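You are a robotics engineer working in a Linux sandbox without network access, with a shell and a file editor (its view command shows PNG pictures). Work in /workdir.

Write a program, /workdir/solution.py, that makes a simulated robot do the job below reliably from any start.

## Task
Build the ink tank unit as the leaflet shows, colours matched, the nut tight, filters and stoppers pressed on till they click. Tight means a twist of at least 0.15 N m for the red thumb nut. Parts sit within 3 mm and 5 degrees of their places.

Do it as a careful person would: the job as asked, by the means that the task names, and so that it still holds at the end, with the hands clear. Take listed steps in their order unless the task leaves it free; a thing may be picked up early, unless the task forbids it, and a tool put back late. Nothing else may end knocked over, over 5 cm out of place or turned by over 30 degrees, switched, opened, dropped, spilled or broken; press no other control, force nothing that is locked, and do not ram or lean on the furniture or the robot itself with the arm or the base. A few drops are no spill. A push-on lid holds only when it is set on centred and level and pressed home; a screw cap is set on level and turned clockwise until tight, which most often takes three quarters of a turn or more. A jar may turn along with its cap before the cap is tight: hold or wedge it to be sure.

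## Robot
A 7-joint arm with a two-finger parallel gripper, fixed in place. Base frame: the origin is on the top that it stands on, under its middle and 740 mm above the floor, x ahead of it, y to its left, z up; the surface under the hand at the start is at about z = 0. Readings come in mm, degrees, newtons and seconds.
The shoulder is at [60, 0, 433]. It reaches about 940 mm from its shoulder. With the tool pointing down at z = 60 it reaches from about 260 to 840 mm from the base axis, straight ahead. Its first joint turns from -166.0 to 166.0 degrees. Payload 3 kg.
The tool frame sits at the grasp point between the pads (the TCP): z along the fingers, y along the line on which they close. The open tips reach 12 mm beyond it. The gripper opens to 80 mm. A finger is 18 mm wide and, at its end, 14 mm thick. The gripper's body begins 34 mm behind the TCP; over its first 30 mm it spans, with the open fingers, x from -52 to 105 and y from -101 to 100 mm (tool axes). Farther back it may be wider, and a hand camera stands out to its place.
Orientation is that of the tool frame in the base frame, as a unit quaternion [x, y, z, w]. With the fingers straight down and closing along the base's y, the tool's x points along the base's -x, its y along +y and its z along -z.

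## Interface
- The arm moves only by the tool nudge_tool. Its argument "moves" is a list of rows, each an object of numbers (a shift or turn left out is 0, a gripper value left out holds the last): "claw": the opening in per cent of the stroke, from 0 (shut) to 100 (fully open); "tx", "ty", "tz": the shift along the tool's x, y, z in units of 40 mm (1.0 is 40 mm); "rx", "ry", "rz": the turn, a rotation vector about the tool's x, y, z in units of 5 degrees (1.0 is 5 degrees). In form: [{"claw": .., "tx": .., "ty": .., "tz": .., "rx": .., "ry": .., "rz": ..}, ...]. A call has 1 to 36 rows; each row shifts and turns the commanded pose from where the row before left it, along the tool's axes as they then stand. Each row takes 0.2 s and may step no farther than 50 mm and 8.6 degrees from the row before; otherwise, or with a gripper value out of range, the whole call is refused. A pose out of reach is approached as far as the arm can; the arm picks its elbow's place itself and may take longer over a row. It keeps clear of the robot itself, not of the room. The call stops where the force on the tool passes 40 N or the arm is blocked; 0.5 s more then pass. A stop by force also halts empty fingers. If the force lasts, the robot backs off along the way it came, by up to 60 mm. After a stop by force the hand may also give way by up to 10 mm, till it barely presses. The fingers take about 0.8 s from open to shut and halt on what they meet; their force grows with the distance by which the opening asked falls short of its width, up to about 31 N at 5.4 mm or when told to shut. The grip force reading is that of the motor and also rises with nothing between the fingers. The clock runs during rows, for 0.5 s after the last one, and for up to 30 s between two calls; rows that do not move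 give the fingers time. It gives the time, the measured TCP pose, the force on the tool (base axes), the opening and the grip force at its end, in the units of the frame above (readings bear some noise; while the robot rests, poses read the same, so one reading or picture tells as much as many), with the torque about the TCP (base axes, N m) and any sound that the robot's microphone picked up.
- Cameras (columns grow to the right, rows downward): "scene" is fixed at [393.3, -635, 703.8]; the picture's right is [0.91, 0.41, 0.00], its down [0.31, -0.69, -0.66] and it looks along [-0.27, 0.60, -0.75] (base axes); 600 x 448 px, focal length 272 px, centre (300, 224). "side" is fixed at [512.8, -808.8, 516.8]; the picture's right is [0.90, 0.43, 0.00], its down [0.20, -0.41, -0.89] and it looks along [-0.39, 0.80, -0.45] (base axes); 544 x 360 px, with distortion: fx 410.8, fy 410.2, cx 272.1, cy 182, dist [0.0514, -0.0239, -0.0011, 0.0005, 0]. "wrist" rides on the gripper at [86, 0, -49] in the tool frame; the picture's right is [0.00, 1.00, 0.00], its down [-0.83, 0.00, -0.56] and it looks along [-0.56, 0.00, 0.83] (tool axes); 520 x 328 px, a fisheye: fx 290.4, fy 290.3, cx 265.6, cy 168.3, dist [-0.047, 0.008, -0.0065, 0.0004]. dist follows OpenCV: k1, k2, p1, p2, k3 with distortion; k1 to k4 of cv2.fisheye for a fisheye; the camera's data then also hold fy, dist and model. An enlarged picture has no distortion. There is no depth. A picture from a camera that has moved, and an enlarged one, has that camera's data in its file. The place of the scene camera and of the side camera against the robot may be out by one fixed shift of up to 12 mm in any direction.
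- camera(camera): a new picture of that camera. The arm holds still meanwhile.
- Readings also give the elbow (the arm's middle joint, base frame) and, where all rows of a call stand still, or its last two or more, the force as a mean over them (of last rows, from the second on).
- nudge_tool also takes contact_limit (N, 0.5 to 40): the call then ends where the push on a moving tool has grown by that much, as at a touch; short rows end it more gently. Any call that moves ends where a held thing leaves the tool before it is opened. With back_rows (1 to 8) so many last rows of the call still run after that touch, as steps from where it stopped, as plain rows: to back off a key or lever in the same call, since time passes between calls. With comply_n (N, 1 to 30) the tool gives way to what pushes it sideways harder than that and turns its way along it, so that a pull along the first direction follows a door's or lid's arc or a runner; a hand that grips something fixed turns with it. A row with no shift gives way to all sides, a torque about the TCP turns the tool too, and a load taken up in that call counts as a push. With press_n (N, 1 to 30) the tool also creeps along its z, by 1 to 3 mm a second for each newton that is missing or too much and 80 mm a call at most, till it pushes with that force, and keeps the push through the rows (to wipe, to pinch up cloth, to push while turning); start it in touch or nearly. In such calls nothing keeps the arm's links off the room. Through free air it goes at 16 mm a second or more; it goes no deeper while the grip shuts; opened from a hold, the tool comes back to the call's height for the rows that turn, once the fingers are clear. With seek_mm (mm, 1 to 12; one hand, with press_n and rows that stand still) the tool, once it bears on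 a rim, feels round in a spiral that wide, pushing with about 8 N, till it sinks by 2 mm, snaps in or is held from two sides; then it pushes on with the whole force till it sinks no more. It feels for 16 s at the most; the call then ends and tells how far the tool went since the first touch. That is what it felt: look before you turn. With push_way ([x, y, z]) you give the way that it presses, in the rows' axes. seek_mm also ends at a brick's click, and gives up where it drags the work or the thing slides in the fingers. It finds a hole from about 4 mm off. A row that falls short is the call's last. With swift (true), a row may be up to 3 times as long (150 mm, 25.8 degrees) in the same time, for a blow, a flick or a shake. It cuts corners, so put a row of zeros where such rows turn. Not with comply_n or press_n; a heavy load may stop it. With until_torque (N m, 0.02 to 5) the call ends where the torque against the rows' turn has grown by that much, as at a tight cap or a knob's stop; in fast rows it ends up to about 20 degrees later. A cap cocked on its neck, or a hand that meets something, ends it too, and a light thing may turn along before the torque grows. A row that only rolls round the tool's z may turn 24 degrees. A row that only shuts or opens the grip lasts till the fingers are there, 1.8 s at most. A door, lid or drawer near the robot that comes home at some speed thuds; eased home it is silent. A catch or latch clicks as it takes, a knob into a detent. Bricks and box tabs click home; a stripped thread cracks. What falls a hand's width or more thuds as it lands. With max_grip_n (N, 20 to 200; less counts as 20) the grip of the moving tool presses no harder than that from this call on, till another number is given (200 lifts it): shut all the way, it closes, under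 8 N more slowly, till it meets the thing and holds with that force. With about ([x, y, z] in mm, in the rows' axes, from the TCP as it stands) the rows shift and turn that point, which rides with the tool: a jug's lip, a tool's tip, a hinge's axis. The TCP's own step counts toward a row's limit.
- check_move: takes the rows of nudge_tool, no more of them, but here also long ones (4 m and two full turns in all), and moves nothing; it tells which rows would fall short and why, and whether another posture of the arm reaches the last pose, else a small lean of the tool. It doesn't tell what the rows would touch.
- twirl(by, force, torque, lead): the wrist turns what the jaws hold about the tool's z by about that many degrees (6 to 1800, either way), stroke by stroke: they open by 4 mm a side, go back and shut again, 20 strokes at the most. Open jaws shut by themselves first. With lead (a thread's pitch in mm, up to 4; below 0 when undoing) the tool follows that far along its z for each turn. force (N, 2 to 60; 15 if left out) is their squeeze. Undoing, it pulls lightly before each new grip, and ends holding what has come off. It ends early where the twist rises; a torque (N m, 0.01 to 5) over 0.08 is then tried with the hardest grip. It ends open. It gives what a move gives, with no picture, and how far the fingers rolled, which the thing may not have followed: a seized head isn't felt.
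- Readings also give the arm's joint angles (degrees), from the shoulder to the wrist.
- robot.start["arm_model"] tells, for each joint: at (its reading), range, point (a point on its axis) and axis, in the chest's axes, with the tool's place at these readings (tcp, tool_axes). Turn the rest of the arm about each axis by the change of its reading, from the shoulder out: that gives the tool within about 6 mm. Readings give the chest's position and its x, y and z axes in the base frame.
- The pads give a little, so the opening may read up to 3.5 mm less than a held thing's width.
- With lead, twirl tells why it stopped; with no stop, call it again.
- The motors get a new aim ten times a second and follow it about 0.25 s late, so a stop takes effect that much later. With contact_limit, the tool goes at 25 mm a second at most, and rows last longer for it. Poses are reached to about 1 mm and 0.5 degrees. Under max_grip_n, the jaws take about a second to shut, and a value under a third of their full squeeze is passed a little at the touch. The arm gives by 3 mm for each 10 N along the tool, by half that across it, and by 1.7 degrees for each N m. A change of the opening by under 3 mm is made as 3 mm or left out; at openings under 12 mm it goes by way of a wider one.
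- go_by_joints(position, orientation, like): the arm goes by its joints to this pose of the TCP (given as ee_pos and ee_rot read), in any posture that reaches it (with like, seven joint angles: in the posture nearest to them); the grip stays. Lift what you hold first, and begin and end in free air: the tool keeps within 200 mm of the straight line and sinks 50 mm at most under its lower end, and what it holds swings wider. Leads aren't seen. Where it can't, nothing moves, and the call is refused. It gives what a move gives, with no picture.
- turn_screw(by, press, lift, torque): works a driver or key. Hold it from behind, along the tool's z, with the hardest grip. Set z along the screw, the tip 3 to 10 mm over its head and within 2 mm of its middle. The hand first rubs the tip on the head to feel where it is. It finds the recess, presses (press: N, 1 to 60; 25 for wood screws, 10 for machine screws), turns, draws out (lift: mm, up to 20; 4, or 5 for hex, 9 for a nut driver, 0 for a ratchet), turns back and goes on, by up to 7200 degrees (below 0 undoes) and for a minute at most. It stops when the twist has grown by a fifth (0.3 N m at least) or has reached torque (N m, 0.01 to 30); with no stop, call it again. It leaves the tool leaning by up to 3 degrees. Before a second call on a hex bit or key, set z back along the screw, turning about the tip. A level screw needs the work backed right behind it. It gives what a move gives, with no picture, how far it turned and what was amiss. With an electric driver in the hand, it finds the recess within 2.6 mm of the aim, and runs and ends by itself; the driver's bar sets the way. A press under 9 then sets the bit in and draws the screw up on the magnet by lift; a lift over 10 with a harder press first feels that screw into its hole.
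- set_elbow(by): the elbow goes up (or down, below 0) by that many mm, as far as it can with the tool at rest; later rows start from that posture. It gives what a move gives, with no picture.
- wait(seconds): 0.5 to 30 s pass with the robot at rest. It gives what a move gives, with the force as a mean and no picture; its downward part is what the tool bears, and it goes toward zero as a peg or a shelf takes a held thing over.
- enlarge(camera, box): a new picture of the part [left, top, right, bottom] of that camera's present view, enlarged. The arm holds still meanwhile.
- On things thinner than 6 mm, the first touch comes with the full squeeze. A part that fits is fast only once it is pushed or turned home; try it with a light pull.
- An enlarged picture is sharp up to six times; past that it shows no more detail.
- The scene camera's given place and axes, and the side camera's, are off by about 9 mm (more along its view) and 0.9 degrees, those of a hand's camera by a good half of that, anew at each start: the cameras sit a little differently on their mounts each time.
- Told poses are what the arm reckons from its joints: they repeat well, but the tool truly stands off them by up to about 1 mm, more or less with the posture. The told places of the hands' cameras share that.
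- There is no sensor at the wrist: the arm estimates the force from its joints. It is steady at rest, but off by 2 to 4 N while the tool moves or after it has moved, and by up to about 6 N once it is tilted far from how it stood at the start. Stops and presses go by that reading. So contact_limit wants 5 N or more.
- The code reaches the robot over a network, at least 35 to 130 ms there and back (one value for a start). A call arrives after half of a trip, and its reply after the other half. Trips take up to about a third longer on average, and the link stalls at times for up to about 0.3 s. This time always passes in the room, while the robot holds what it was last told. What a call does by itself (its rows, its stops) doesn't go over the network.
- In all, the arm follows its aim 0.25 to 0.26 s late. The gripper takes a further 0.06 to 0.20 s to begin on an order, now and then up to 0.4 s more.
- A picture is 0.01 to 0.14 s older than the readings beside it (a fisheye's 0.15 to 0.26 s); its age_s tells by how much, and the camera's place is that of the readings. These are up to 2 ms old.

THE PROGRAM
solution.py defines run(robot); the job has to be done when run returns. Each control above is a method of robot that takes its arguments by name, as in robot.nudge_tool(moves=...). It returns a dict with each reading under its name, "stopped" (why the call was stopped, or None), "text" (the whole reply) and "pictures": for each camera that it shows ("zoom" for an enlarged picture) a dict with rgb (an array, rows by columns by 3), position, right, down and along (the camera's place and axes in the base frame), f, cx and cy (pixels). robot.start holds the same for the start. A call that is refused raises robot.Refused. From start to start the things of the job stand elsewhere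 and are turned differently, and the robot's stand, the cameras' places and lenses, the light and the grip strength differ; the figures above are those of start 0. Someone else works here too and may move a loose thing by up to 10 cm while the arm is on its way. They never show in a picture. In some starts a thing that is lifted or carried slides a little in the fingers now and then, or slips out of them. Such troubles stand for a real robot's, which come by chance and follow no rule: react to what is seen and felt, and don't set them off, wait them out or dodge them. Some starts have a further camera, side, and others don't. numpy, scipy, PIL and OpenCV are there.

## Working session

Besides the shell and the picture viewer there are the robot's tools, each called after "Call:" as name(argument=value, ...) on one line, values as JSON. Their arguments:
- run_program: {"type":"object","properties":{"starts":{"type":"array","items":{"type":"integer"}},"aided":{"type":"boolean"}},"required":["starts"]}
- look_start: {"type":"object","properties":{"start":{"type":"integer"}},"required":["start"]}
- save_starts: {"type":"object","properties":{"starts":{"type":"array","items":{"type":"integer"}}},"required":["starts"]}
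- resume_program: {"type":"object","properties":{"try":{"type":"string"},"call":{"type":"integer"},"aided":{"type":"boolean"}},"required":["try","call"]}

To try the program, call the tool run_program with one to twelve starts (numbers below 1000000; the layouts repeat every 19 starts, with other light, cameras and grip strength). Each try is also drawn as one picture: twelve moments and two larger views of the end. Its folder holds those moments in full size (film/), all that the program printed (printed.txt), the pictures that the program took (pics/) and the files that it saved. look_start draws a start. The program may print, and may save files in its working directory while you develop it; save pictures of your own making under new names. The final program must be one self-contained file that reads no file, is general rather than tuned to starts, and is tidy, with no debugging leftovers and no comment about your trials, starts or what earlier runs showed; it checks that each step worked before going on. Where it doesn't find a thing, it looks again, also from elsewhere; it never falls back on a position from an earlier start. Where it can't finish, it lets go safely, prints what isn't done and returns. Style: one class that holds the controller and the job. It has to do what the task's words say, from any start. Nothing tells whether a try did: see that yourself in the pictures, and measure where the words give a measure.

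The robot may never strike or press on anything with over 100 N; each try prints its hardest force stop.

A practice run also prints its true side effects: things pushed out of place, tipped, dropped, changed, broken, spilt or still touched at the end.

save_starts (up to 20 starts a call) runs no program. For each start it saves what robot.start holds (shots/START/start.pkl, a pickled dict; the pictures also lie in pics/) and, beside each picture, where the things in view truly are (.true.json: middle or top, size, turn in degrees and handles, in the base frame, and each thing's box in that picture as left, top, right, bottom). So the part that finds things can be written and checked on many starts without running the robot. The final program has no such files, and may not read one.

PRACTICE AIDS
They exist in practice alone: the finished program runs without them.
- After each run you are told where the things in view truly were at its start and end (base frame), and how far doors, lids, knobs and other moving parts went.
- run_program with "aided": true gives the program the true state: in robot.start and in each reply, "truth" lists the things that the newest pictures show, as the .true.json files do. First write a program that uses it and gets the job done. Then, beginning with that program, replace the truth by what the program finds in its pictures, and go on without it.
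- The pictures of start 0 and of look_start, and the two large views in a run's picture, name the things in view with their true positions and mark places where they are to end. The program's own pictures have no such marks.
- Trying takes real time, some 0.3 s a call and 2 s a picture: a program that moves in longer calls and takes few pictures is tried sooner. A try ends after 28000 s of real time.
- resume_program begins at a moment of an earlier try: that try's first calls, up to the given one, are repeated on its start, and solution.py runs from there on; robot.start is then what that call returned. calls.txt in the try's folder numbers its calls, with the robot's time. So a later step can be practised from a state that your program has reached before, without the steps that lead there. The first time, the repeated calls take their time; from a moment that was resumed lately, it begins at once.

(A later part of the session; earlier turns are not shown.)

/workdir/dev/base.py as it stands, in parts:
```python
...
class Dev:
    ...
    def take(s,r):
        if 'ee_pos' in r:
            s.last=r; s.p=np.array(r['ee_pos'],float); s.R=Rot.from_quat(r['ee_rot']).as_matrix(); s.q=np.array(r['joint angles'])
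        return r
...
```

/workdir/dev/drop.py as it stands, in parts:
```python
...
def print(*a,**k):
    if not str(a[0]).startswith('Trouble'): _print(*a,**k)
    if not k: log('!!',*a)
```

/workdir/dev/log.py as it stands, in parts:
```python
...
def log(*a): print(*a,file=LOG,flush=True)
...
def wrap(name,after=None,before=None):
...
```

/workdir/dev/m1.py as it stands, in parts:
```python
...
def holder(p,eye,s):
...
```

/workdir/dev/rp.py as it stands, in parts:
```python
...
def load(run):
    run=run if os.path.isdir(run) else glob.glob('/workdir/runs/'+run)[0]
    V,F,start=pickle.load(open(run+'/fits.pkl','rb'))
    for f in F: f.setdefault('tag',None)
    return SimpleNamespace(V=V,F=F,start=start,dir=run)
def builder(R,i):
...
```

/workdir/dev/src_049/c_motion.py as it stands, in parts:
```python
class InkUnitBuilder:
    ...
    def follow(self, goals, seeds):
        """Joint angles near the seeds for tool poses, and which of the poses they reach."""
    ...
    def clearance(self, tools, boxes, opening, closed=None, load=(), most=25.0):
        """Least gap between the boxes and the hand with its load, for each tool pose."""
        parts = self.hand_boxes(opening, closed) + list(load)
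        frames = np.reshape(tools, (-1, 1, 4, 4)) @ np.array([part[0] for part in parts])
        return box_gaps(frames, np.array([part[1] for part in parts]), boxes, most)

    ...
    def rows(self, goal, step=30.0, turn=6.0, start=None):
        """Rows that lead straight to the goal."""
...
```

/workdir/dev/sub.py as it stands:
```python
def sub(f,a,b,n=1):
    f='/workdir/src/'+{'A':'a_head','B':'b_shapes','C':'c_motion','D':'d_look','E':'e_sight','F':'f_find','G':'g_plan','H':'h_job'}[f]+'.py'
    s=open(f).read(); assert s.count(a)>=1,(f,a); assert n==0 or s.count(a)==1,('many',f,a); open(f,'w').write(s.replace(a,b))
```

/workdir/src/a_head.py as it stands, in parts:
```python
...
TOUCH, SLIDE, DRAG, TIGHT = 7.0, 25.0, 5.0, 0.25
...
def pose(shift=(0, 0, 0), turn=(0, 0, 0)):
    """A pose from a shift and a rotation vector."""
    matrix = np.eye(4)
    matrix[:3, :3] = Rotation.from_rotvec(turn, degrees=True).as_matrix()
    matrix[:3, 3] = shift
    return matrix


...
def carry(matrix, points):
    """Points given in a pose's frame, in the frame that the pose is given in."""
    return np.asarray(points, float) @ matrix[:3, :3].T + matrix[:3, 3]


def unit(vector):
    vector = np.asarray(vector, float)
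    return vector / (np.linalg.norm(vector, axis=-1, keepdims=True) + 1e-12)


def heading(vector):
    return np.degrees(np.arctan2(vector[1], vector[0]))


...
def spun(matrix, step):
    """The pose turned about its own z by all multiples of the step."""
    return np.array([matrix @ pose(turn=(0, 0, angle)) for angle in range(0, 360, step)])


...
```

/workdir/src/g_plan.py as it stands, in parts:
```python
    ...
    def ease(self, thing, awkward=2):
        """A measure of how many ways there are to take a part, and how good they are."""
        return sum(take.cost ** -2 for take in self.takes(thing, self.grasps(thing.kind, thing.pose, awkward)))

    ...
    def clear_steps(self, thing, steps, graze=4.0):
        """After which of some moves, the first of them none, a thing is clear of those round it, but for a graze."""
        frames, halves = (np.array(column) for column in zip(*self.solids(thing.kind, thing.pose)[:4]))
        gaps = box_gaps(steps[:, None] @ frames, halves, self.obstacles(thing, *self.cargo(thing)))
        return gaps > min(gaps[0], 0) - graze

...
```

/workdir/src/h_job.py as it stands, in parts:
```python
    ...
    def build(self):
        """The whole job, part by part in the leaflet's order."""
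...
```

```bash
cd /workdir && cat src/f_find.py; cat dev/rp.py dev/mkx.py dev/log.py dev/drop.py dev/g.sh dev/sub.py; cat /tmp/t5.py
```

```text
    # ------------------------------------------------------------------ finding things

    def go_high(self, azimuth):
        """Takes the hand high over the table, close to the robot. Tells whether it got there."""
        goal = pose(turn=(0, 0, azimuth)) @ hand_pose((380, 0, 390), 0, 14)
        joints, costs = self.postures(goal[None], self.obstacles())
        return costs[0] < np.inf and self.travel(joints[0])

    def mount_by_fingers(self):
        """What a picture of the fingers tells of the camera's mount, or None if they can't be made out."""
        self.set_opening(SIGHT_GAP)
        view = self.look(carry(self.tool, (0, 0, PAD_Z)), 115)
        self.set_opening(80)
        view.hand = []

        def fit_from(mount, search):
            self.mount = np.array(mount, float)
            return self.fit(SimpleNamespace(kind="fingers", colour=None), view.tool, [self.settle_eye(view)], search,
                            spread=(0.2, 0.1, 0.3, 0.1, 0.1, 0.1), axes=view.tool, slop=0.1,
                            mount=(np.zeros(6), np.diag(np.repeat((8, 0.5), 3) ** -2.0)))

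        fits = [fit_from((x, 0, z, 0, 0, 0), 18) for x, z in product(range(-18, 19, 3), range(-24, 25, 8))]
        best = best_of(fit_from(fit.mount[0], 3) for fit in sorted(fits, key=lambda fit: -fit.evidence)[:8])
        self.mount = best.mount[0] * (best.share > SEEN)
        return best.mount if best.share > SEEN else None

    def get_bearings(self):
        """Finds the holder and the leaflet, and learns from close looks at the holder how the camera is mounted."""
        holder, first, views, mount = self.holder, heading(self.tool[:3, 3]), [], None
        for azimuth in [first] + sorted(range(-140, 141, 35), key=lambda angle: abs(angle) + 0.5 * abs(angle - first)):
            if not (self.go_high(azimuth) and (mount := mount or self.mount_by_fingers())):
                continue
            views.append(self.look(carry(self.tool @ self.camera, (0, 0, 500)), 2000))
            if holder.pose is None:
                self.take_best(holder, self.sightings(holder, views[-1:], np.zeros(3), 1000, tries=3))
            if holder.pose is not None and len(views) > 2:
                self.take_best(self.leaflet, self.sightings(self.leaflet, views, holder.pose[:3, 3], 350, tries=4))
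            if self.leaflet.pose is not None:
                break
        else:
            raise RuntimeError("I don't find the holder and the leaflet")
        views = []
        for distance, slant in ((330, 20), (300, 34), (300, 34), (260, 44), (240, 24)):
            if self.face(self.middle(holder), distance, [(slant, 0)], views, [holder], holder.pose[:3, 1]):
                views.append(self.look(self.middle(holder), 270))
                level = raised(holder.pose, TABLE - holder.pose[2, 3])
                fit = self.fit(holder, level, views, 8, slop=0.5, mount=mount)
                if fit.share > SEEN:
                    self.place(holder, fit.pose, 0.5)
                else:
                    self.mount = mount[0]
                    views = [self.settle_eye(view) for view in views[:-1]]

    def take_best(self, thing, fits):
        """Notes the best of the fits as the thing's rough place, if it is good enough."""
        if fits and fits[0].share > SEEN:
            self.place(thing, fits[0].pose, 4.0)

    def sweep(self, spots, towards=None):
        """Pictures from above of wide patches of the table."""
        return [self.look(spot, 430) for spot in spots if self.face(spot, 430, [(20, 0), (5, 0)], towards=towards)]

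    def sweep_table(self, towards=None):
        patches = ((-400, -170), (-400, 90), (-130, 130), (-130, -170), (130, -170), (130, 130), (400, 90), (400, -170))
        return self.sweep(carry(self.holder.pose, [(x, y, 10) for x, y in patches]), towards)

    def survey(self):
        """Finds roughly where all the parts lie, and what ground they lie on."""
        views, doubtful = self.sweep_table(), []
        self.find_trays(views)
        for thing in self.things.values():
            if thing.pose is None:
                tries = 45 if thing.colour == "black" else 12
                fits = self.sightings(thing, views, self.holder.pose[:3, 3], 750, tries=tries)
                if fits and fits[0].share > SEEN + 0.12 and fits[0].evidence > 3:
                    self.place(thing, fits[0].pose, 4.0)
                else:
                    doubtful.append((thing, fits))
        for thing, fits in doubtful:
            if not self.follow_up(thing, fits, []):
                self.search(thing, self.holder.pose[:3, 3])
        places = [self.middle(thing) for thing in self.things.values()]
        places += list(corners(self.floors()[1:]))
        places += list(carry(self.leaflet.pose, [(side * LEAFLET_WIDTH / 2, 0, 0) for side in (-1, 1)]))
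        self.known_ground = cv2.convexHull(np.array(places, np.float32)[:, :2].copy())
        self.holder.home = self.holder.pose

    def rested(self, thing, frame):
        """A fitted pose, set down on the floor that it nearly touches; a turned part's y axis is made level."""
        middle, least = self.middle(thing, frame), {"bar": 0.025, "tank": 0.05}.get(thing.kind, 0.1)
        if thing.kind in TURNED and abs(frame[2, 2]) < 0.98:
            slope = np.degrees(np.arccos(np.clip(frame[2, 2], -1, 1)))
            frame = (pose(middle, (0, 0, heading(frame[:3, 2]))) @ pose(turn=(0, slope, 0))
                     @ pose((0, 0, -MIDDLE[thing.kind])))
        frame = swung(frame, frame[:3, :3] @ np.where(np.abs(frame[2, :3]) > least, frame[2, :3], 0), (0, 0, 1), middle)
        lowest = corners(self.solids(thing.kind, frame))[:, 2].min()
        return raised(frame, self.floor_at(middle) - lowest) if lowest < self.floor_at(middle) + 3 else frame

    def settled(self, thing, frame, views, search=3):
        """Fits a thing anew as it rests, free only to shift and turn on the floor."""
        return self.fit(thing, self.rested(thing, frame), views, search, spread=(5, 5, 0.02, 0.02, 0.02, 10))

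    def examine(self, thing):
        """Looks closely, from two sides, for a thing where it is thought to be. Tells whether it is there."""
        (distance, span), near, views = CLOSE_UP[thing.kind], self.middle(thing), []
        lowest = corners(self.solids(thing.kind, thing.pose))[:, 2].min()
        ground = np.append(near[:2], lowest if lowest > WOOD_TOP + 5 else 0)
        for _ in range(3):
            if not self.face(near, distance, [(34, 0), (14, 20), (20, 0)], views, [thing, *self.riders(thing)]):
                break
            views.append(self.look(near, span))
            if len(views) > 1:
                fits = self.sightings(thing, views, ground, 60 if thing is self.holder else 25, FALLEN, slop=0.6)
                if fits and fits[0].share > SEEN + 0.2 * (thing.kind == "bar") and fits[0].views > 1:
                    self.place(thing, self.settled(thing, fits[0].pose, views).pose, 0.5)
                    self.watch_trays(views)
                    return True
                if not fits or fits[0].share < SEEN - 0.15:
                    break
        thing.doubt = 5.0
        return False

    def follow_up(self, thing, fits, empty):
        """Examines the best of the fits, but for the places that proved empty. Tells whether it found the thing."""
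        count, before = len(empty), thing.pose
        for fit in fits:
            spot = self.middle(thing, fit.pose)
            fresh = all(np.linalg.norm(spot - other) > 20 for other in empty)
            if fresh and fit.share > SEEN - 0.12 and len(empty) < count + 3:
                self.place(thing, fit.pose, 5.0)
                if self.examine(thing):
                    return True
                empty.append(spot)
        self.place(thing, before)
        return False

    def search(self, thing, near):
        """Finds a thing round about a place, else anywhere on the table or on the unit."""
        ground, tries = np.append(near[:2], 0), 45 if thing.colour == "black" else 15
        tops = [np.append(self.holder.pose[:2, 3], top)
                for top in (BAY_RIM, BAY_FLOOR + TANK_HEIGHT + 3) if thing is not self.holder]
        for rounds in (((False, 0), (False, 120), (True, 240)), ((True, 0), (True, 120))):
            empty = []
            for wide, towards in rounds:
                towards = pose(turn=(0, 0, towards))[:3, 0]
                views = self.sweep_table(towards) if wide else self.sweep([ground], towards)
                fits = self.sightings(thing, views, ground, 1000, FALLEN, tries=tries)
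                fits += [fit for top in tops for fit in self.sightings(thing, views, top, 120, FALLEN, tries=4)]
                if self.follow_up(thing, sorted(fits, key=lambda fit: -fit.evidence), empty):
                    return
        raise RuntimeError(f"I don't find the {thing.name}")

    def locate(self, thing):
        """Finds a thing exactly: where it was last seen, or else wherever it has got to."""
        if not self.examine(thing):
            self.search(thing, self.middle(thing))

    def watch_trays(self, views):
        """Renews where the trays stand from close views, and finds them anew if one has gone from its place."""
        for tray in self.trays:
            fit = self.fit(tray, tray.pose, views, 5, (2, 2, 0.1, 0.02, 0.02, 0.3))
            if fit.share > SEEN + 0.1:
                self.place(tray, raised(fit.pose, -fit.pose[2, 3]))
            elif fit.evidence < -2.5:
                self.find_trays(self.sweep_table())
                return

    def watch_tanks(self, near):
        """Follows up any loose tank near a place that no longer stands where it stood."""
        loose = [thing for thing in self.things.values() if thing.kind == "tank" and not thing.seated
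                 and thing.pose is not None and 1 < np.linalg.norm(self.middle(thing) - near) < 280]
        view = self.look(near, 2000) if loose else None
        for thing in loose:
            fit = self.fit(thing, thing.pose, [view], 5, slop=1.0)
            if fit.views and fit.evidence < -0.5:
                self.locate(thing)
"""replay helper: load fits.pkl of a run"""
import sys,pickle,copy,numpy as np,cv2,glob,os
from types import SimpleNamespace
np.set_printoptions(precision=1,suppress=True,linewidth=200)
src=''.join(open(f).read() for f in sorted(glob.glob('/workdir/src/[a-y]_*.py')))
exec(compile(src,'sol','exec'),globals())
class Rb:
    class Refused(Exception): pass
def load(run):
    run=run if os.path.isdir(run) else glob.glob('/workdir/runs/'+run)[0]
    V,F,start=pickle.load(open(run+'/fits.pkl','rb'))
    for f in F: f.setdefault('tag',None)
    return SimpleNamespace(V=V,F=F,start=start,dir=run)
def builder(R,i):
    r=Rb(); r.start=R.start; b=InkUnitBuilder(r); s=copy.deepcopy(R.F[i]['state'])
    for n,t in s['things'].items(): vars(b.things[n]).update(vars(t))
    b.held=s['held'] and b.things[s['held']]
    for k in('mount','tool','joints','gap','known_ground'): setattr(b,k,s[k])
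    for t in [b.holder]+b.trays:
        if t.home is None: t.home=s['home'] if t is b.holder and s.get('home') is not None else t.pose

    return b
def view(R,b,k):
    d=R.V[k]; rgb=cv2.imdecode(d['png'],1)
    v=SimpleNamespace(logs=np.log(cv2.GaussianBlur(rgb.astype(np.float32),(0,0),0.8)+12),blurred={},rgb=rgb,id=k,**{q:d[q] for q in('told','tool','hand','f','centre')})
    return b.settle_eye(v)
def overlay(b,v,items,h=420):
    im=np.ascontiguousarray(v.rgb[...,::-1]).copy()
    for (t,P),c in zip(items,[(0,255,0),(255,0,255),(0,255,255),(255,255,0)]*9):
        o=outline(v,t,P,0.8*GRAIN[t.kind]/2)
        for p in o.pixels: cv2.circle(im,(int(round(p[0])),int(round(p[1]))),1,c,-1)
    return cv2.resize(im,(int(im.shape[1]*h/im.shape[0]),h),interpolation=cv2.INTER_AREA)
def sheet(ims,cols=3,path='/tmp/a.png'):
    w=max(i.shape[1] for i in ims); h=max(i.shape[0] for i in ims); rows=-(-len(ims)//cols)
    S=np.zeros((rows*h,cols*w,3),np.uint8)
    for k,i in enumerate(ims): S[k//cols*h:k//cols*h+i.shape[0],k%cols*w:k%cols*w+i.shape[1]]=i
    cv2.imwrite(path,S)
def show(R,ids,cols=3,h=380):
    ims=[]
    for i in ids:
        f=R.F[i]; b=builder(R,i); t=b.things[f['name']]
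        for k in f['views'][:3]:
            im=overlay(b,view(R,b,k),[(t,f['pose'])] if f['pose'] is not None else [],h); cv2.putText(im,'%d %s'%(i,f['name']),(5,18),0,0.6,(255,255,255),2); ims.append(im)
    sheet(ims,cols)
if __name__=='__main__':
    show(load(sys.argv[1]),[int(a) for a in sys.argv[2:]])
"""mkx.py run fit_index script -> builds solution.py that resumes with that state"""
import sys,base64,zlib,subprocess; sys.path.insert(0,'/workdir/dev')
exec(open('/workdir/dev/s10.py').read().split('def plan')[0])
R=load(sys.argv[1]); i=int(sys.argv[2]); b=withtrays(R,i)
st={k:v for k,v in R.start.items() if k in('arm_model','chest position','ee_pos','ee_rot','finger_gap','joint angles')}
st['pictures']={'wrist':{k:v for k,v in R.start['pictures']['wrist'].items() if k!='rgb'}}
blob=base64.b85encode(zlib.compress(pickle.dumps((st,b.things,b.mount,b.known_ground,b.held and b.held.name,None)))).decode()
open('/tmp/x_state.py','w').write('''
def resumed(robot):
    import base64,zlib
    st,things,mount,ground,held,home=pickle.loads(zlib.decompress(base64.b85decode(%r)))
    st['pictures']['wrist']['rgb']=np.zeros((328,520,3))
    class W:
        start=st
        def __getattr__(s,k): return getattr(robot,k)
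    b=InkUnitBuilder(Spy(W()))
    for n,t in things.items(): vars(b.things[n]).update(vars(t))
    b.mount,b.known_ground,b.held=mount,ground,held and b.things[held]; b.rest(); return b
def run(robot):
    b=resumed(robot)
    try: experiment(b)
    finally: pickle.dump((VIEWS,FITS,b.robot.start),open('fits.pkl','wb'))
def experiment(b): b.build()
'''%blob)
subprocess.run(['./mk.sh','dev/log.py','/tmp/x_state.py']+sys.argv[3:],cwd='/workdir')


# ---- practice harness
import time,pickle,copy,sys,traceback
np.set_printoptions(precision=1,suppress=True,linewidth=200)
LOG=open('log.txt','w'); FITS=[]; VIEWS=[]; CUR={}
def log(*a): print(*a,file=LOG,flush=True)
class Spy:
    def __init__(s,r): s.r=r; s.n=0; s.truth={}; s.t=0
    def __getattr__(s,k):
        a=getattr(s.r,k)
        if k in('start','Refused'): return a
        def call(**kw):
            s.n+=1
            try: r=a(**kw)
            except s.r.Refused as e: log('   #%d'%s.n,k,'REFUSED',e); s.n-=1; raise
            if k=='check_move':
                if 'short' in r['text']: log('   #%d'%s.n,k,r['text'][:150])
                return r
            s.t=r.get('time',s.t)
            for t in r.get('truth',[]) or []: s.truth[t['name']]=t
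            if k=='enlarge': s.rgb=r['pictures']['zoom']['rgb']; return r
            extra=[l for l in r['text'].split('\n') if l.strip() and not l.startswith(('time','ee_','force:','ft_','finger','gripper_','joint a','joints allow','mean force','elbow','chest','truth'))]
            opts={q:v for q,v in kw.items() if q in('contact_limit','press_n','seek_mm','by')}
            if opts or r['stopped'] or 'sound' in r['text'] or 'heard' in r['text'] or 'out of reach' in r['text'] or (k=='nudge_tool' and kw['moves'][0].get('claw')==0) or 0:
                log('   #%d'%s.n,k,opts,np.array(r['ee_pos']),'F',np.array(r['force']),'gap',r['finger_gap'],np.array(r['joint angles']).round() if k=='twirl' or r['stopped'] and 'limit' in r['stopped'] else '',' | '.join(extra).split('; the commanded')[0][:260],repr(r['heard']) if 'heard' in r else '')
            return r
        return call
def wrap(name,after=None,before=None):
    f=getattr(InkUnitBuilder,name)
    def g(self,*a,**k):
        if before: before(self,*a,**k)
        t0=time.process_time(); old=CUR.get('in'); CUR['in']=name if name not in('fit','sightings','settled','look') else old
        try: r=f(self,*a,**k)
        finally: CUR['in']=old
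        CUR['dt']=time.process_time()-t0
        if after: after(self,r,*a,**k)
        return r
    setattr(InkUnitBuilder,name,g)
def state(b): return copy.deepcopy(dict(things=b.things,held=b.held and b.held.name,mount=b.mount,tool=b.tool,joints=b.joints,gap=b.gap,known_ground=b.known_ground))
def terr(b,t,P):
    n={'holder':'ink tank holder','thumb nut':'red thumb nut'}.get(t.name,t.name.replace(' tank',' ink tank').replace(' filter',' air filter'))
    u=b.robot.truth.get(n)
    if not u or t.kind=='leaflet': return ''
    c=carry(P,(0,0,{'tank':41.5,'bar':0,'holder':52.5}.get(t.kind) if t.kind not in TURNED else TURNED[t.kind][-1][2]/2))
    return 'err %s'%(c-u['centre'])
def after_look(b,v,*a):
    v.id=len(VIEWS); VIEWS.append(dict(png=cv2.imencode('.jpg',b.robot.rgb,[1,98,cv2.IMWRITE_JPEG_SAMPLING_FACTOR,cv2.IMWRITE_JPEG_SAMPLING_FACTOR_444])[1],told=v.told,tool=v.tool,hand=v.hand,f=v.f,centre=v.centre,tag=CUR.get('in')))
wrap('look',after_look)
def after_fit(b,r,t,guess,views,*a,**k):
    if CUR.get('s') or t.kind=='fingers': return
    FITS.append(dict(name=t.name,views=[v.id for v in views],guess=guess,pose=r.pose,args=a,kw=k,state=state(b),tag=CUR.get('in'),fn='fit'))
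    d=r.pose@np.linalg.inv(guess)
    log('  fit%d'%(len(FITS)-1),CUR.get('in'),t.name,'share %.2f ev %.1f'%(r.share,r.evidence),'moved',b.middle(t,r.pose)-b.middle(t,guess),turn_of(d),terr(b,t,r.pose))
wrap('fit',after_fit)
def after_s(b,F,t,views,*a,**k):
    CUR['s']=0; FITS.append(dict(name=t.name,views=[v.id for v in views],pose=F[0].pose if F else None,args=a,kw=k,state=state(b),tag=CUR.get('in'),fn='sightings'))
    log('  sight%d'%(len(FITS)-1),CUR.get('in'),t.name,['%.2f/%.1f'%(f.share,f.evidence) for f in F[:3]],*([b.middle(t,F[0].pose),'axis',F[0].pose[:3,2],terr(b,t,F[0].pose)] if F else []),'%.1fs'%CUR['dt'])
wrap('sightings',after_s,lambda *a,**k:CUR.update(s=1))
for n in('get_bearings','survey','examine','locate','check_grip','sight_unit','watch_tanks','search','come_over'): wrap(n)
wrap('mount_by_fingers',lambda b,r:log('fingers',r[0]))
wrap('work_on',None,lambda b,t:log('== %s call %d t %.0f cpu %.0f'%(t.name,b.robot.n,b.robot.t,time.process_time())))
def after_take(b,r,t,*a):
    FITS.append(dict(name=t.name,state=state(b),fn='take'))
    log('  take%d'%(len(FITS)-1),None if r is None else 'cost %.1f w %.0f tool z %s at %s part in hand %s'%(r.cost,r.width,r.tool[:3,2].round(2).tolist(),r.tool[:3,3],r.grip[:3,3]),'%.1fs'%CUR['dt'])
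wrap('direct_take',after_take); wrap('roundabout_take',after_take); wrap('close_on'); wrap('tray_shifts',lambda b,r,t:log('  shifts',[x[1] for x in r],'%.1fs'%CUR['dt'])); wrap('slide',None,lambda b,t,w,*a:log('  SLIDE',t.name,w))
wrap('set_on',lambda b,r,t:log('  set_on done')); wrap('lower',lambda b,r,*a:log('  lower left %.1f'%r))
wrap('height_on_seat',lambda b,r,t:log('  height',r))
wrap('lay_down',lambda b,r:log('  laid'))
wrap('route',lambda b,r,j:r is None and log('  NO ROUTE',b.joints,j))
wrap('recover',None,lambda b:log('  RECOVER'))
wrap('face',lambda b,r,*a,**k:r or log('  NO FACE',a[:2]))
_print=print
def print(*a,**k):
    _print(*a,**k)
    if not k: log('!!',*a)
def run(robot):
    b=InkUnitBuilder(Spy(robot))
    try: b.build()
    finally:
        log('end t %.0f cpu %.0f calls %d'%(b.robot.t,time.process_time(),b.robot.n))
        pickle.dump((VIEWS,FITS,robot.start),open('fits.pkl','wb'))


# ---- practice only: lets parts fall on the way, to exercise the recovery
DROP={'left':None,'n':{}, 'bad':{}}
def after_pick(b,r,t,take):
    g=DROP.setdefault('rng',np.random.default_rng(int(b.robot.start['pictures']['wrist']['rgb'].sum())))
    n=DROP['n'].get(t.name,0)
    DROP['left']=g.exponential(170) if g.random()<((0.9 if t.kind in('bar','nut') else 0.7) if n==0 else 0.1) else None
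wrap('pick',after_pick)
_hop=InkUnitBuilder.hop
def hop(b,joints,halvings=3):
    if b.held and b.held.kind in ENTRY and DROP['left'] is not None:
        d=np.linalg.norm(b.forward(joints[None])[0][0][:3,3]-b.tool[:3,3])
        if d>DROP['left']:
            f=DROP['left']/d; DROP['left']=None
            _hop(b,b.joints+f*(joints-b.joints))
            DROP['n'][b.held.name]=DROP['n'].get(b.held.name,0)+1
            log('!! DROP',b.held.name,b.middle(b.held,b.tool@b.held.grip),'in holder',carry(np.linalg.inv(b.holder.pose),b.tool[:3,3]))
            b.nudge([{'claw':min(100,(b.gap+9)/0.8)},{},{}]); b.nudge([{'claw':0}])
            raise RuntimeError('the held thing left the tool')
        DROP['left']-=d
    return _hop(b,joints,halvings)
InkUnitBuilder.hop=hop
_work=InkUnitBuilder.work_on
def work_on(b,t):
    try: return _work(b,t)
    except Exception as e:
        if not isinstance(e,RuntimeError): log(traceback.format_exc())
        DROP['bad'][t.name]=DROP['bad'].get(t.name,0)+(3 if "don't find" in str(e) else 0 if 'left the tool' in str(e) else 1)
        if DROP['bad'][t.name]>=6 and not b.held:
            for x in b.things.values():
                if x is t or t.kind=='tank' and x.kind in PORT_Y and x.colour==t.colour or t.kind=='bar' and x.kind=='nut':
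                    x.seated=True; print('SKIP',x.name)
        raise
InkUnitBuilder.work_on=work_on
def print(*a,**k):
    if not str(a[0]).startswith('Trouble'): _print(*a,**k)
    if not k: log('!!',*a)
#!/bin/bash
# short digest of run logs
for d in /workdir/runs/$1*; do echo "#### $(basename $d)"; grep -E "!!|NO ROUTE|NO FACE|REFUSED|laid|^end|search|passed its|blocked|thud" $d/log.txt | grep -v "sight.* search" | cut -c1-${2:-170}; done
def sub(f,a,b,n=1):
    f='/workdir/src/'+{'A':'a_head','B':'b_shapes','C':'c_motion','D':'d_look','E':'e_sight','F':'f_find','G':'g_plan','H':'h_job'}[f]+'.py'
    s=open(f).read(); assert s.count(a)>=1,(f,a); assert n==0 or s.count(a)==1,('many',f,a); open(f,'w').write(s.replace(a,b))
import sys,time,re; sys.path.insert(0,'/workdir/dev')
from rp import *
for run,i in (('049_start118',170),('049_start119',226)):
    R=load(run); b=builder(R,i); bar=b.things['clamp bar']; start=bar.pose
    print(run,carry(np.linalg.inv(b.holder.pose),start[:3,3]),heading(start[:3,0]))
    for way in spun(pose(turn=(0, 0, heading(start[:3, 0]) + 90)),30)[:,:3,0]:
        steps=np.array([pose(far * way) for far in range(0, 121, 5)])
        free = np.logical_and.accumulate(b.clear_steps(bar, steps, 2.0)); e=[]
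        for k in (4,8,12,16,24):
            bar.pose=steps[k]@start; e.append(round(b.ease(bar,0),3))
        bar.pose=start
        print(round(heading(way)),(free.sum()-1)*5,e)
```

```bash
cd /workdir && cat /tmp/t3.py; cat > /tmp/t6.py <<'EOF'
import sys,time,re; sys.path.insert(0,'/workdir/dev')
from rp import *
for run,i in (('049_start118',170),('049_start119',226)):
    R=load(run); b=builder(R,i); bar=b.things['clamp bar']; start=bar.pose
    H=np.linalg.inv(b.holder.pose)
    print(run,start[:3,3],carry(H,start[:3,3]),heading((H@start)[:3,0]),start[:3,:3].round(2).tolist())
    print('now',[round(b.ease(bar,a),4) for a in range(3)])
    for way in spun(pose(turn=(0, 0, heading(start[:3, 0]) + 90)),30)[:,:3,0]:
        steps=np.array([pose(far * way) for far in range(0, 121, 5)])
        free = np.logical_and.accumulate(b.clear_steps(bar, steps, 2.0)); e=[]
        k=free.sum()-1
        t=time.time()
        bar.pose=steps[k]@start; e=[round(b.ease(bar,a),4) for a in (0,1)]
        bar.pose=start
        print(round(heading(H[:3,:3]@way)),k*5,e,'%.1fs'%(time.time()-t))
EOF
python3 /tmp/t6.py; ls runs/049_start118 runs/049_start118/film | head -40
```

```text
import sys,time,re; sys.path.insert(0,'/workdir/dev')
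from rp import *
for run,i in (('049_start109',218),('049_start118',170),('049_start119',226),('049_start106',206)):
    R=load(run); b=builder(R,i); t=b.things['clamp bar']; f=R.F[i]
    if f['fn']=='sightings':
        V=[view(R,b,k) for k in f['views']]; b.place(t,b.settled(t,b.sightings(t,V,*f['args'],1)[0].pose,V).pose,0.5)
    for n in range(4):
        k=b.direct_take(t)
        if k: print(' direct',k.cost); break
        k=next(filter(None,(b.roundabout_take(t,a) for a in range(3))),None)
        if k: print(' roundabout',k.cost)
        t0=time.time(); p=b.dragging(t); print(run,b.middle(t),p and (p.cost,p.shift[:3,3],p.tool[:3,2].round(2).tolist()),time.time()-t0)
        if not p or toppled(t,t.pose): break
        t.pose=p.shift@t.pose
R=load('049_start115'); b=builder(R,188); k=b.direct_take(b.things['clamp bar']); print(k and (k.cost,k.grip[:3,2].round(2).tolist()))
049_start118 [347.  338.9  10.7] [-53.4  73.4  11.3] 15.069045547697158 [[0.96, -0.26, 0.05], [0.26, 0.97, 0.01], [-0.05, 0.0, 1.0]]
now [0, 0, 0]
105 70 [np.float64(0.0053), np.float64(0.0156)] 0.2s
135 50 [np.float64(0.0077), np.float64(0.0077)] 0.2s
165 35 [0, 0] 0.2s
-165 35 [0, 0] 0.2s
-135 15 [0, 0] 0.2s
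-105 10 [0, 0] 0.2s
-75 10 [0, 0] 0.2s
-45 15 [0, 0] 0.2s
-15 55 [0, 0] 0.3s
15 105 [0, 0] 0.2s
45 120 [0, 0] 0.2s
75 80 [0, np.float64(0.0185)] 0.2s
049_start119 [780.8 447.5  11.3] [-368.1   23.3   11.2] -90.17230722494946 [[-0.71, -0.7, -0.0], [0.7, -0.71, 0.0], [-0.0, -0.0, 1.0]]
now [0, 0, 0]
0 30 [0, 0] 0.2s
30 35 [0, 0] 0.3s
60 65 [0, 0] 0.2s
90 70 [0, 0] 0.2s
120 80 [0, 0] 0.2s
150 60 [0, 0] 0.2s
180 55 [0, 0] 0.1s
-150 60 [0, 0] 0.2s
-120 35 [0, 0] 0.3s
-90 30 [0, 0] 0.3s
-60 35 [0, 0] 0.3s
-30 35 [0, 0] 0.5s
runs/049_start118:
calls.txt
film
film.png
fits.pkl
log.txt
pics
printed.txt
solution.py

runs/049_start118/film:
00_0s.png
01_60s.png
02_126s.png
03_210s.png
04_335s.png
05_462s.png
06_706s.png
07_932s.png
08_1150s.png
09_1430s.png
10_1691s.png
11_2002s.png
```

```bash
cd /workdir && grep -n -A60 "DROP clamp bar" runs/049_start119/log.txt | cut -c1-200 | head -120
```

```text
319:!! DROP clamp bar [739.9 407.1  73.9] in holder [-309.9   22.7   78.3]
320-   #441 nudge_tool {} [739.6 406.3  78. ] F [ 0.9  1.1 -1.3] gap 0.0   
321-!! Trouble with the clamp bar: the held thing left the tool.
322-  RECOVER
323-== clamp bar call 444 t 719 cpu 175
324-  sight217 examine clamp bar ['0.41/-0.8', '0.12/-4.3', '0.04/-5.6'] [777.5 436.4  -5.3] axis [ 0. -0.  1.]  1.2s
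325-  sight218 examine clamp bar ['0.24/-4.1', '0.09/-6.1', '0.04/-7.1'] [761.6 433.8  15.4] axis [-0.1  0.1  1. ]  2.0s
326-  sight219 search clamp bar ['0.93/5.9', '0.67/3.1', '0.62/2.0'] [779.6 447.7  11.7] axis [-0. -0.  1.]  2.3s
327-  sight220 search clamp bar ['0.25/-1.2', '0.17/-1.9'] [544.7 306.9  38.4] axis [ 0. -0.  1.]  0.3s
328-  sight221 search clamp bar ['0.22/-1.2', '0.16/-2.1', '0.15/-2.2'] [545. 299.  93.] axis [0. 0. 1.]  0.3s
329-  sight222 examine clamp bar ['0.96/8.8', '0.96/7.9'] [780.9 447.6  11.2] axis [-0. -0.  1.]  0.7s
330-  fit223 examine clamp bar share 0.95 ev 8.8 moved [-0.  -0.1  0. ] [-0.  -0.   0.1] 
331-  fit224 examine fittings tray share 0.00 ev -0.0 moved [0. 0. 0.] [-0. -0. -0.] 
332-  fit225 examine tank tray share 0.93 ev 12.9 moved [ 0.9  0.1 -0.1] [-0. -0.  0.] 
333-  take226 None 0.1s
334-  take227 None 0.1s
335-  take228 None 0.2s
336-  take229 None 1.3s
337-  shifts [] 16.5s
338-!! Trouble with the clamp bar: I find no way to take the clamp bar.
339-  RECOVER
340-== clamp bar call 463 t 774 cpu 201
341-  sight230 examine clamp bar ['0.95/8.7', '0.95/7.7', '0.10/-4.7'] [780.6 447.7  11.1] axis [-0. -0.  1.]  0.7s
342-  fit231 examine clamp bar share 0.95 ev 8.7 moved [-0. -0. -0.] [-0.  -0.   0.1] 
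343-  fit232 examine fittings tray share 0.00 ev -0.0 moved [0. 0. 0.] [-0. -0. -0.] 
344-  fit233 examine tank tray share 0.92 ev 12.1 moved [-0.  -0.  -0.1] [-0. -0. -0.] 
345-  take234 None 0.1s
346-  take235 None 0.1s
347-  take236 None 0.2s
348-  take237 None 1.2s
349-  shifts [] 17.2s
350-!! Trouble with the clamp bar: I find no way to take the clamp bar.
351-  RECOVER
352-== clamp bar call 470 t 801 cpu 222
353-  sight238 examine clamp bar ['0.95/8.7', '0.95/7.7', '0.10/-4.7'] [780.8 447.8  11.1] axis [-0. -0.  1.]  0.9s
354-  fit239 examine clamp bar share 0.95 ev 8.7 moved [-0.1 -0.1 -0. ] [-0.  -0.   0.1] 
355-  fit240 examine fittings tray share 0.00 ev -0.0 moved [0. 0. 0.] [-0. -0. -0.] 
356-  fit241 examine tank tray share 0.92 ev 12.1 moved [ 0.1  0.  -0.1] [-0. -0.  0.] 
357-  take242 None 0.1s
358-  take243 None 0.1s
359-  take244 None 0.2s
360-  take245 None 1.2s
361-  shifts [] 17.0s
362-!! Trouble with the clamp bar: I find no way to take the clamp bar.
363-  RECOVER
364-== clamp bar call 476 t 827 cpu 242
365-  sight246 examine clamp bar ['0.95/8.6', '0.95/7.7', '0.09/-4.9'] [780.8 447.9  11.2] axis [-0. -0.  1.]  0.8s
366-  fit247 examine clamp bar share 0.95 ev 8.7 moved [-0. -0. -0.] [-0.  -0.   0.1] 
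367-  fit248 examine fittings tray share 0.00 ev -0.0 moved [0. 0. 0.] [-0. -0. -0.] 
368-  fit249 examine tank tray share 0.91 ev 11.9 moved [-0.  0. -0.] [-0. -0. -0.] 
369-  take250 None 0.1s
370-  take251 None 0.1s
371-  take252 None 0.2s
372-  take253 None 1.3s
373-  shifts [] 17.2s
374-!! Trouble with the clamp bar: I find no way to take the clamp bar.
375-  RECOVER
376-== clamp bar call 483 t 854 cpu 262
377-  sight254 examine clamp bar ['0.95/8.8', '0.95/7.7', '0.12/-4.4'] [780.7 447.7  11.4] axis [-0. -0.  1.]  0.9s
378-  fit255 examine clamp bar share 0.95 ev 8.6 moved [0. 0. 0.] [-0.  -0.   0.1] 
379-  fit256 examine fittings tray share 0.00 ev -0.0 moved [0. 0. 0.] [-0. -0. -0.] 
```

View /workdir/runs/049_start119/film.png

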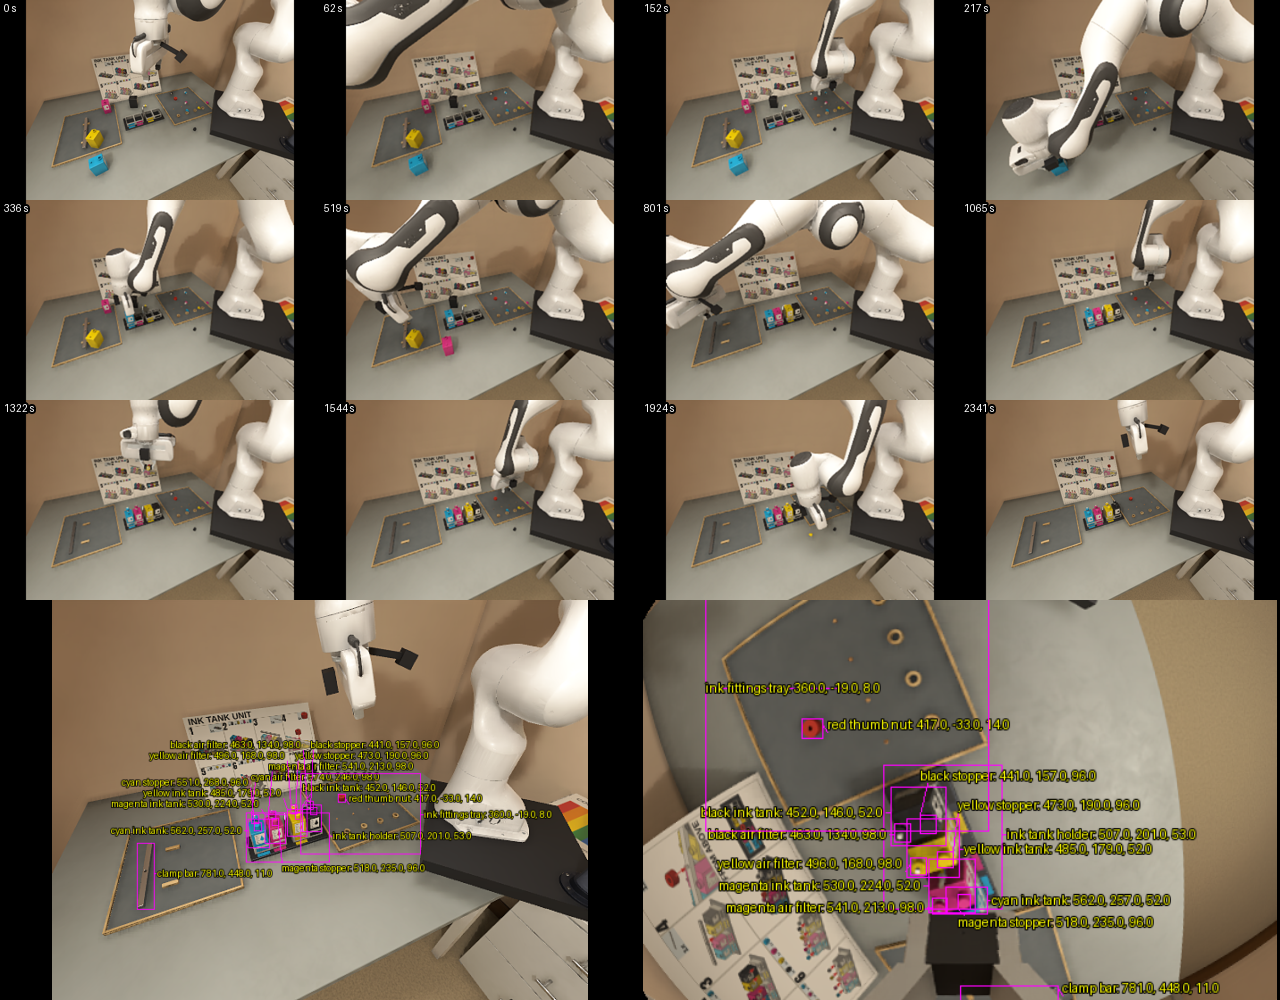

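```bash
cd /workdir && cat > /tmp/e1.py <<'EOF'
import sys; sys.path.insert(0,'/workdir/dev')
from sub import sub
sub('G','''            free = np.logical_and.accumulate(self.clear_steps(bar, steps, 2.0))
            for index in [] if tipping else np.flatnonzero(free)[8::8]:
                bar.pose = steps[index] @ start
                promise = max(promise, self.ease(bar, 0) / index)
            bar.pose, shift = start, steps[4 if tipping else 8]
            if promise or tipping and free[2]:
''','''            last = last_of(self.clear_steps(bar, steps, 2.0))
            for index in [] if tipping else range(last, 1, -6):
                bar.pose = steps[index] @ start
                promise = max(promise, self.ease(bar, 0) / index)
            bar.pose, shift = start, steps[4 if tipping else min(last, 10)]
            if promise or tipping and last > 1:
''')
sub('G','shift = steps[np.argmin(np.append(self.clear_steps(tray, steps), False)) - 1]','shift = steps[last_of(self.clear_steps(tray, steps))]')
sub('H','''            clear = free & (self.clearance(tools, boxes, take.opening) > 1) & self.follow(tools, take.joints)[1]
            count = np.argmin(np.append(clear, False))
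            if (count - 1) / 10 * np.linalg.norm(way) > 12:
                plans.append((take.cost - count, take, steps[count - 1]))
''','''            last = last_of(free & (self.clearance(tools, boxes, take.opening) > 1) & self.follow(tools, take.joints)[1])
            if last / 10 * np.linalg.norm(way) > 12:
                plans.append((take.cost - last, take, steps[last]))
''')
sub('A','''def on_tray(frame''','''def last_of(clear):
    """The number of the last step before the first one that isn't clear."""
    return np.argmin(np.append(clear, False)) - 1


def on_tray(frame''')
EOF
python3 /tmp/e1.py && python3 /tmp/t3.py; for s in 109 118 106; do grep -n -E "^== clamp|DROP clamp|  take" runs/049_start$s/log.txt | grep -A8 "DROP clamp" | head -14 | cut -c1-160; done; grep -n -B14 -A6 "passed its" runs/050_start124/log.txt | cut -c1-260
```

```text
049_start109 [410.4  55.4  12.4] (np.float64(23.526697879248495), array([38.7, 31.7,  0. ]), [-0.36, -0.3, -0.88]) 2.0363478660583496
 roundabout 7.4329078781375335
049_start109 [449.1  87.1  12.4] (np.float64(18.256899173033784), array([17.6, 46.8,  0. ]), [-0.36, -0.3, -0.88]) 2.6685140132904053
 direct 16.499586423850147
049_start118 [347.  338.9  10.7] (np.float64(25.71563414457343), array([-35.4,  35.3,   0. ]), [-0.12, -0.45, -0.88]) 1.6364872455596924
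 roundabout 16.104779578336917
049_start118 [311.6 374.2  10.7] (np.float64(20.009872606661503), array([-33.8,   9. ,   0. ]), [-0.12, -0.45, -0.88]) 2.006028413772583
 direct 10.715726799531737
049_start119 [780.8 447.5  11.3] None 1.3791394233703613
 roundabout 14.572553352942236
049_start106 [346.9 258.4  14.4] (np.float64(4.113572189441506), array([17.5,  9.7,  0. ]), [-0.54, -0.3, -0.79]) 0.07026195526123047
(np.float64(4.999472434110906), [0.04, 0.0, -1.0])
294:!! DROP clamp bar [411.4  51.5 148.3] in holder [-94.5  61.6 154.4]
299:== clamp bar call 448 t 706 cpu 184
304:  take218 None 0.1s
305:  take219 None 0.1s
306:  take220 None 0.2s
307:  take221 None 1.7s
311:== clamp bar call 455 t 721 cpu 190
316:  take226 None 0.1s
317:  take227 None 0.1s
226:!! DROP clamp bar [369.6 286.8 152.2] in holder [-30.4  21.2 157.4]
230:== clamp bar call 290 t 464 cpu 134
239:  take170 None 0.1s
240:  take171 None 0.1s
241:  take172 None 0.2s
242:  take173 None 1.3s
246:== clamp bar call 307 t 498 cpu 144
251:  take178 None 0.1s
252:  take179 None 0.1s
286:!! DROP clamp bar [332.6 203.9 139.1] in holder [-54.3  62.4 143.8]
290:== clamp bar call 450 t 740 cpu 177
339:== clamp bar call 730 t 1285 cpu 317
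363:  take266 None 0.1s
364:  take267 None 0.1s
365:  take268 None 0.2s
366:  take269 None 2.1s
370:== clamp bar call 839 t 1492 cpu 376
418:  take312 cost 5.5 w 17 tool z [-0.35, 0.5, -0.79] at [ 355.2 -123.5   22. ] part in hand [ 9.8  0.  16.7] 0.5sgrep: runs/050_start124/log.txt: No such file or directory
```

```bash
cd /workdir && cat runs/050_start124/printed.txt | cut -c1-250; wc -l runs/050_start124/calls.txt; sed -n 815,900p runs/050_start124/calls.txt | cut -c1-170; ls runs/050_start124/pics | tail -30
```

```text
Trouble with the yellow stopper: the held thing left the tool.
Trouble with the yellow stopper: the yellow stopper is no longer where it was.
Trouble with the black stopper: stopped in row 16: the force on the tool passed its limit at 40 N (the readings are from after the stop).
Trouble with the black stopper: the black stopper can't be set in as it is held.
Trouble with the black stopper: stopped in row 15: the force on the tool passed its limit at 40 N (the readings are from after the stop).
Trouble with the black stopper: the black stopper can't be set in as it is held.
The ink tank unit is built.
965 runs/050_start124/calls.txt
815 1546.7 s check_move
816 1548.0 s nudge_tool
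817 1552.1 s go_by_joints
818 1555.8 s nudge_tool
819 1557.0 s wait
820 1557.0 s check_move
821 1558.6 s nudge_tool
822 1560.0 s go_by_joints
823 1562.4 s go_by_joints
824 1564.0 s go_by_joints
825 1565.0 s wait
826 1565.1 s enlarge
827 1567.0 s go_by_joints
828 1568.1 s wait
829 1568.1 s enlarge
830 1588.2 s wait
831 1592.9 s go_by_joints
832 1595.4 s go_by_joints
833 1597.9 s go_by_joints
834 1599.2 s go_by_joints
835 1602.7 s nudge_tool
836 1603.9 s wait
837 1604.0 s check_move
838 1605.5 s nudge_tool
839 1606.9 s go_by_joints
840 1609.9 s go_by_joints
841 1613.0 s go_by_joints
842 1614.0 s wait
843 1614.1 s enlarge
844 1616.9 s go_by_joints
845 1619.7 s go_by_joints
846 1620.7 s wait
847 1620.8 s enlarge
848 1639.7 s wait
849 1643.0 s go_by_joints
850 1644.9 s go_by_joints
851 1648.8 s nudge_tool
852 1649.7 s nudge_tool
853 1651.2 s nudge_tool
854 1652.9 s go_by_joints
855 1654.1 s wait
856 1654.2 s enlarge
857 1658.4 s go_by_joints
858 1659.5 s wait
859 1659.6 s enlarge
860 1664.9 s nudge_tool
861 1669.8 s go_by_joints
862 1670.8 s wait
863 1670.9 s enlarge
864 1671.7 s nudge_tool
865 1674.4 s nudge_tool
866 1675.3 s nudge_tool
867 1676.4 s wait
868 1676.5 s check_move
869 1677.8 s nudge_tool
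870 1680.1 s go_by_joints
871 1683.8 s nudge_tool
872 1684.8 s nudge_tool
873 1686.4 s nudge_tool
874 1687.9 s go_by_joints
875 1689.0 s wait
876 1689.0 s enlarge
877 1693.2 s go_by_joints
878 1694.2 s wait
879 1694.3 s enlarge
880 1698.8 s nudge_tool
881 1700.4 s go_by_joints
882 1701.5 s wait
883 1701.5 s enlarge
884 1702.3 s nudge_tool
885 1705.0 s nudge_tool
886 1706.0 s nudge_tool
887 1707.0 s wait
888 1707.1 s check_move
889 1708.4 s nudge_tool
890 1712.3 s go_by_joints
891 1715.2 s go_by_joints
892 1716.4 s go_by_joints
893 1720.4 s nudge_tool
894 1721.3 s nudge_tool
895 1722.7 s nudge_tool
896 1724.3 s go_by_joints
897 1725.3 s wait
898 1725.4 s enlarge
899 1729.2 s go_by_joints
900 1730.3 s wait
901_zoom.json
901_zoom.png
910_zoom.json
910_zoom.png
913_zoom.json
913_zoom.png
917_zoom.json
917_zoom.png
931_zoom.json
931_zoom.png
934_zoom.json
934_zoom.png
938_zoom.json
938_zoom.png
953_zoom.json
953_zoom.png
956_zoom.json
956_zoom.png
961_zoom.json
961_zoom.png
973_zoom.json
973_zoom.png
975_zoom.json
975_zoom.png
988_zoom.json
988_zoom.png
991_zoom.json
991_zoom.png
995_zoom.json
995_zoom.png
```

```bash
cd /workdir && cat > /tmp/e2.py <<'EOF'
import sys; sys.path.insert(0,'/workdir/dev')
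from sub import sub
sub('H','self.rows(goal, 1.5, start=above)','self.rows(goal, 1.0, start=above)')
sub('G','"""Whether a part that lies so in the hand can be set in. A bar that is tilted up to the camera hides the unit."""','"""Whether a part that lies so in the hand can be set in. A bar tilted up to the camera hides the unit."""')
EOF
python3 /tmp/e2.py; ls runs/050_start124/pics/*.png | awk -F/ '{print $NF}' | sort -n | tail -42 | tr '\n' ' '; python3 - <<'EOF'
import cv2,glob,numpy as np,os,sys
sys.path.insert(0,'/workdir/dev')
fs=sorted(glob.glob('/workdir/runs/050_start124/pics/*_zoom.png'),key=lambda f:int(os.path.basename(f).split('_')[0]))[-36:-12]
ims=[]
for f in fs:
    im=cv2.resize(cv2.imread(f),(260,260)); cv2.putText(im,os.path.basename(f)[:4],(5,18),0,0.6,(255,255,255),2); ims.append(im)
cv2.imwrite('/tmp/a.png',np.vstack([np.hstack(ims[i:i+6]) for i in range(0,24,6)]))
EOF
cat > dev/x4.py <<'EOF'
def experiment(b):
    for t in b.things.values():
        if t.kind in ('nut','filter','stopper'): t.tries=99
    b.build()
wrap('dragging',lambda b,r,t:log('  DRAG',r and (r.cost,r.shift[:3,3],r.tool[:3,2].round(2).tolist())))
EOF
python3 dev/mkx.py 049_start118 170 dev/x4.py
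```

```text
707_zoom.png 712_zoom.png 728_zoom.png 731_zoom.png 737_zoom.png 750_zoom.png 752_zoom.png 767_zoom.png 778_zoom.png 785_zoom.png 798_zoom.png 808_zoom.png 816_zoom.png 831_zoom.png 836_zoom.png 840_zoom.png 843_zoom.png 846_zoom.png 850_zoom.png 856_zoom.png 859_zoom.png 863_zoom.png 879_zoom.png 882_zoom.png 897_zoom.png 901_zoom.png 910_zoom.png 913_zoom.png 917_zoom.png 931_zoom.png 934_zoom.png 938_zoom.png 953_zoom.png 956_zoom.png 961_zoom.png 973_zoom.png 975_zoom.png 988_zoom.png 991_zoom.png 995_zoom.png 1007_zoom.png 1009_zoom.png 
```

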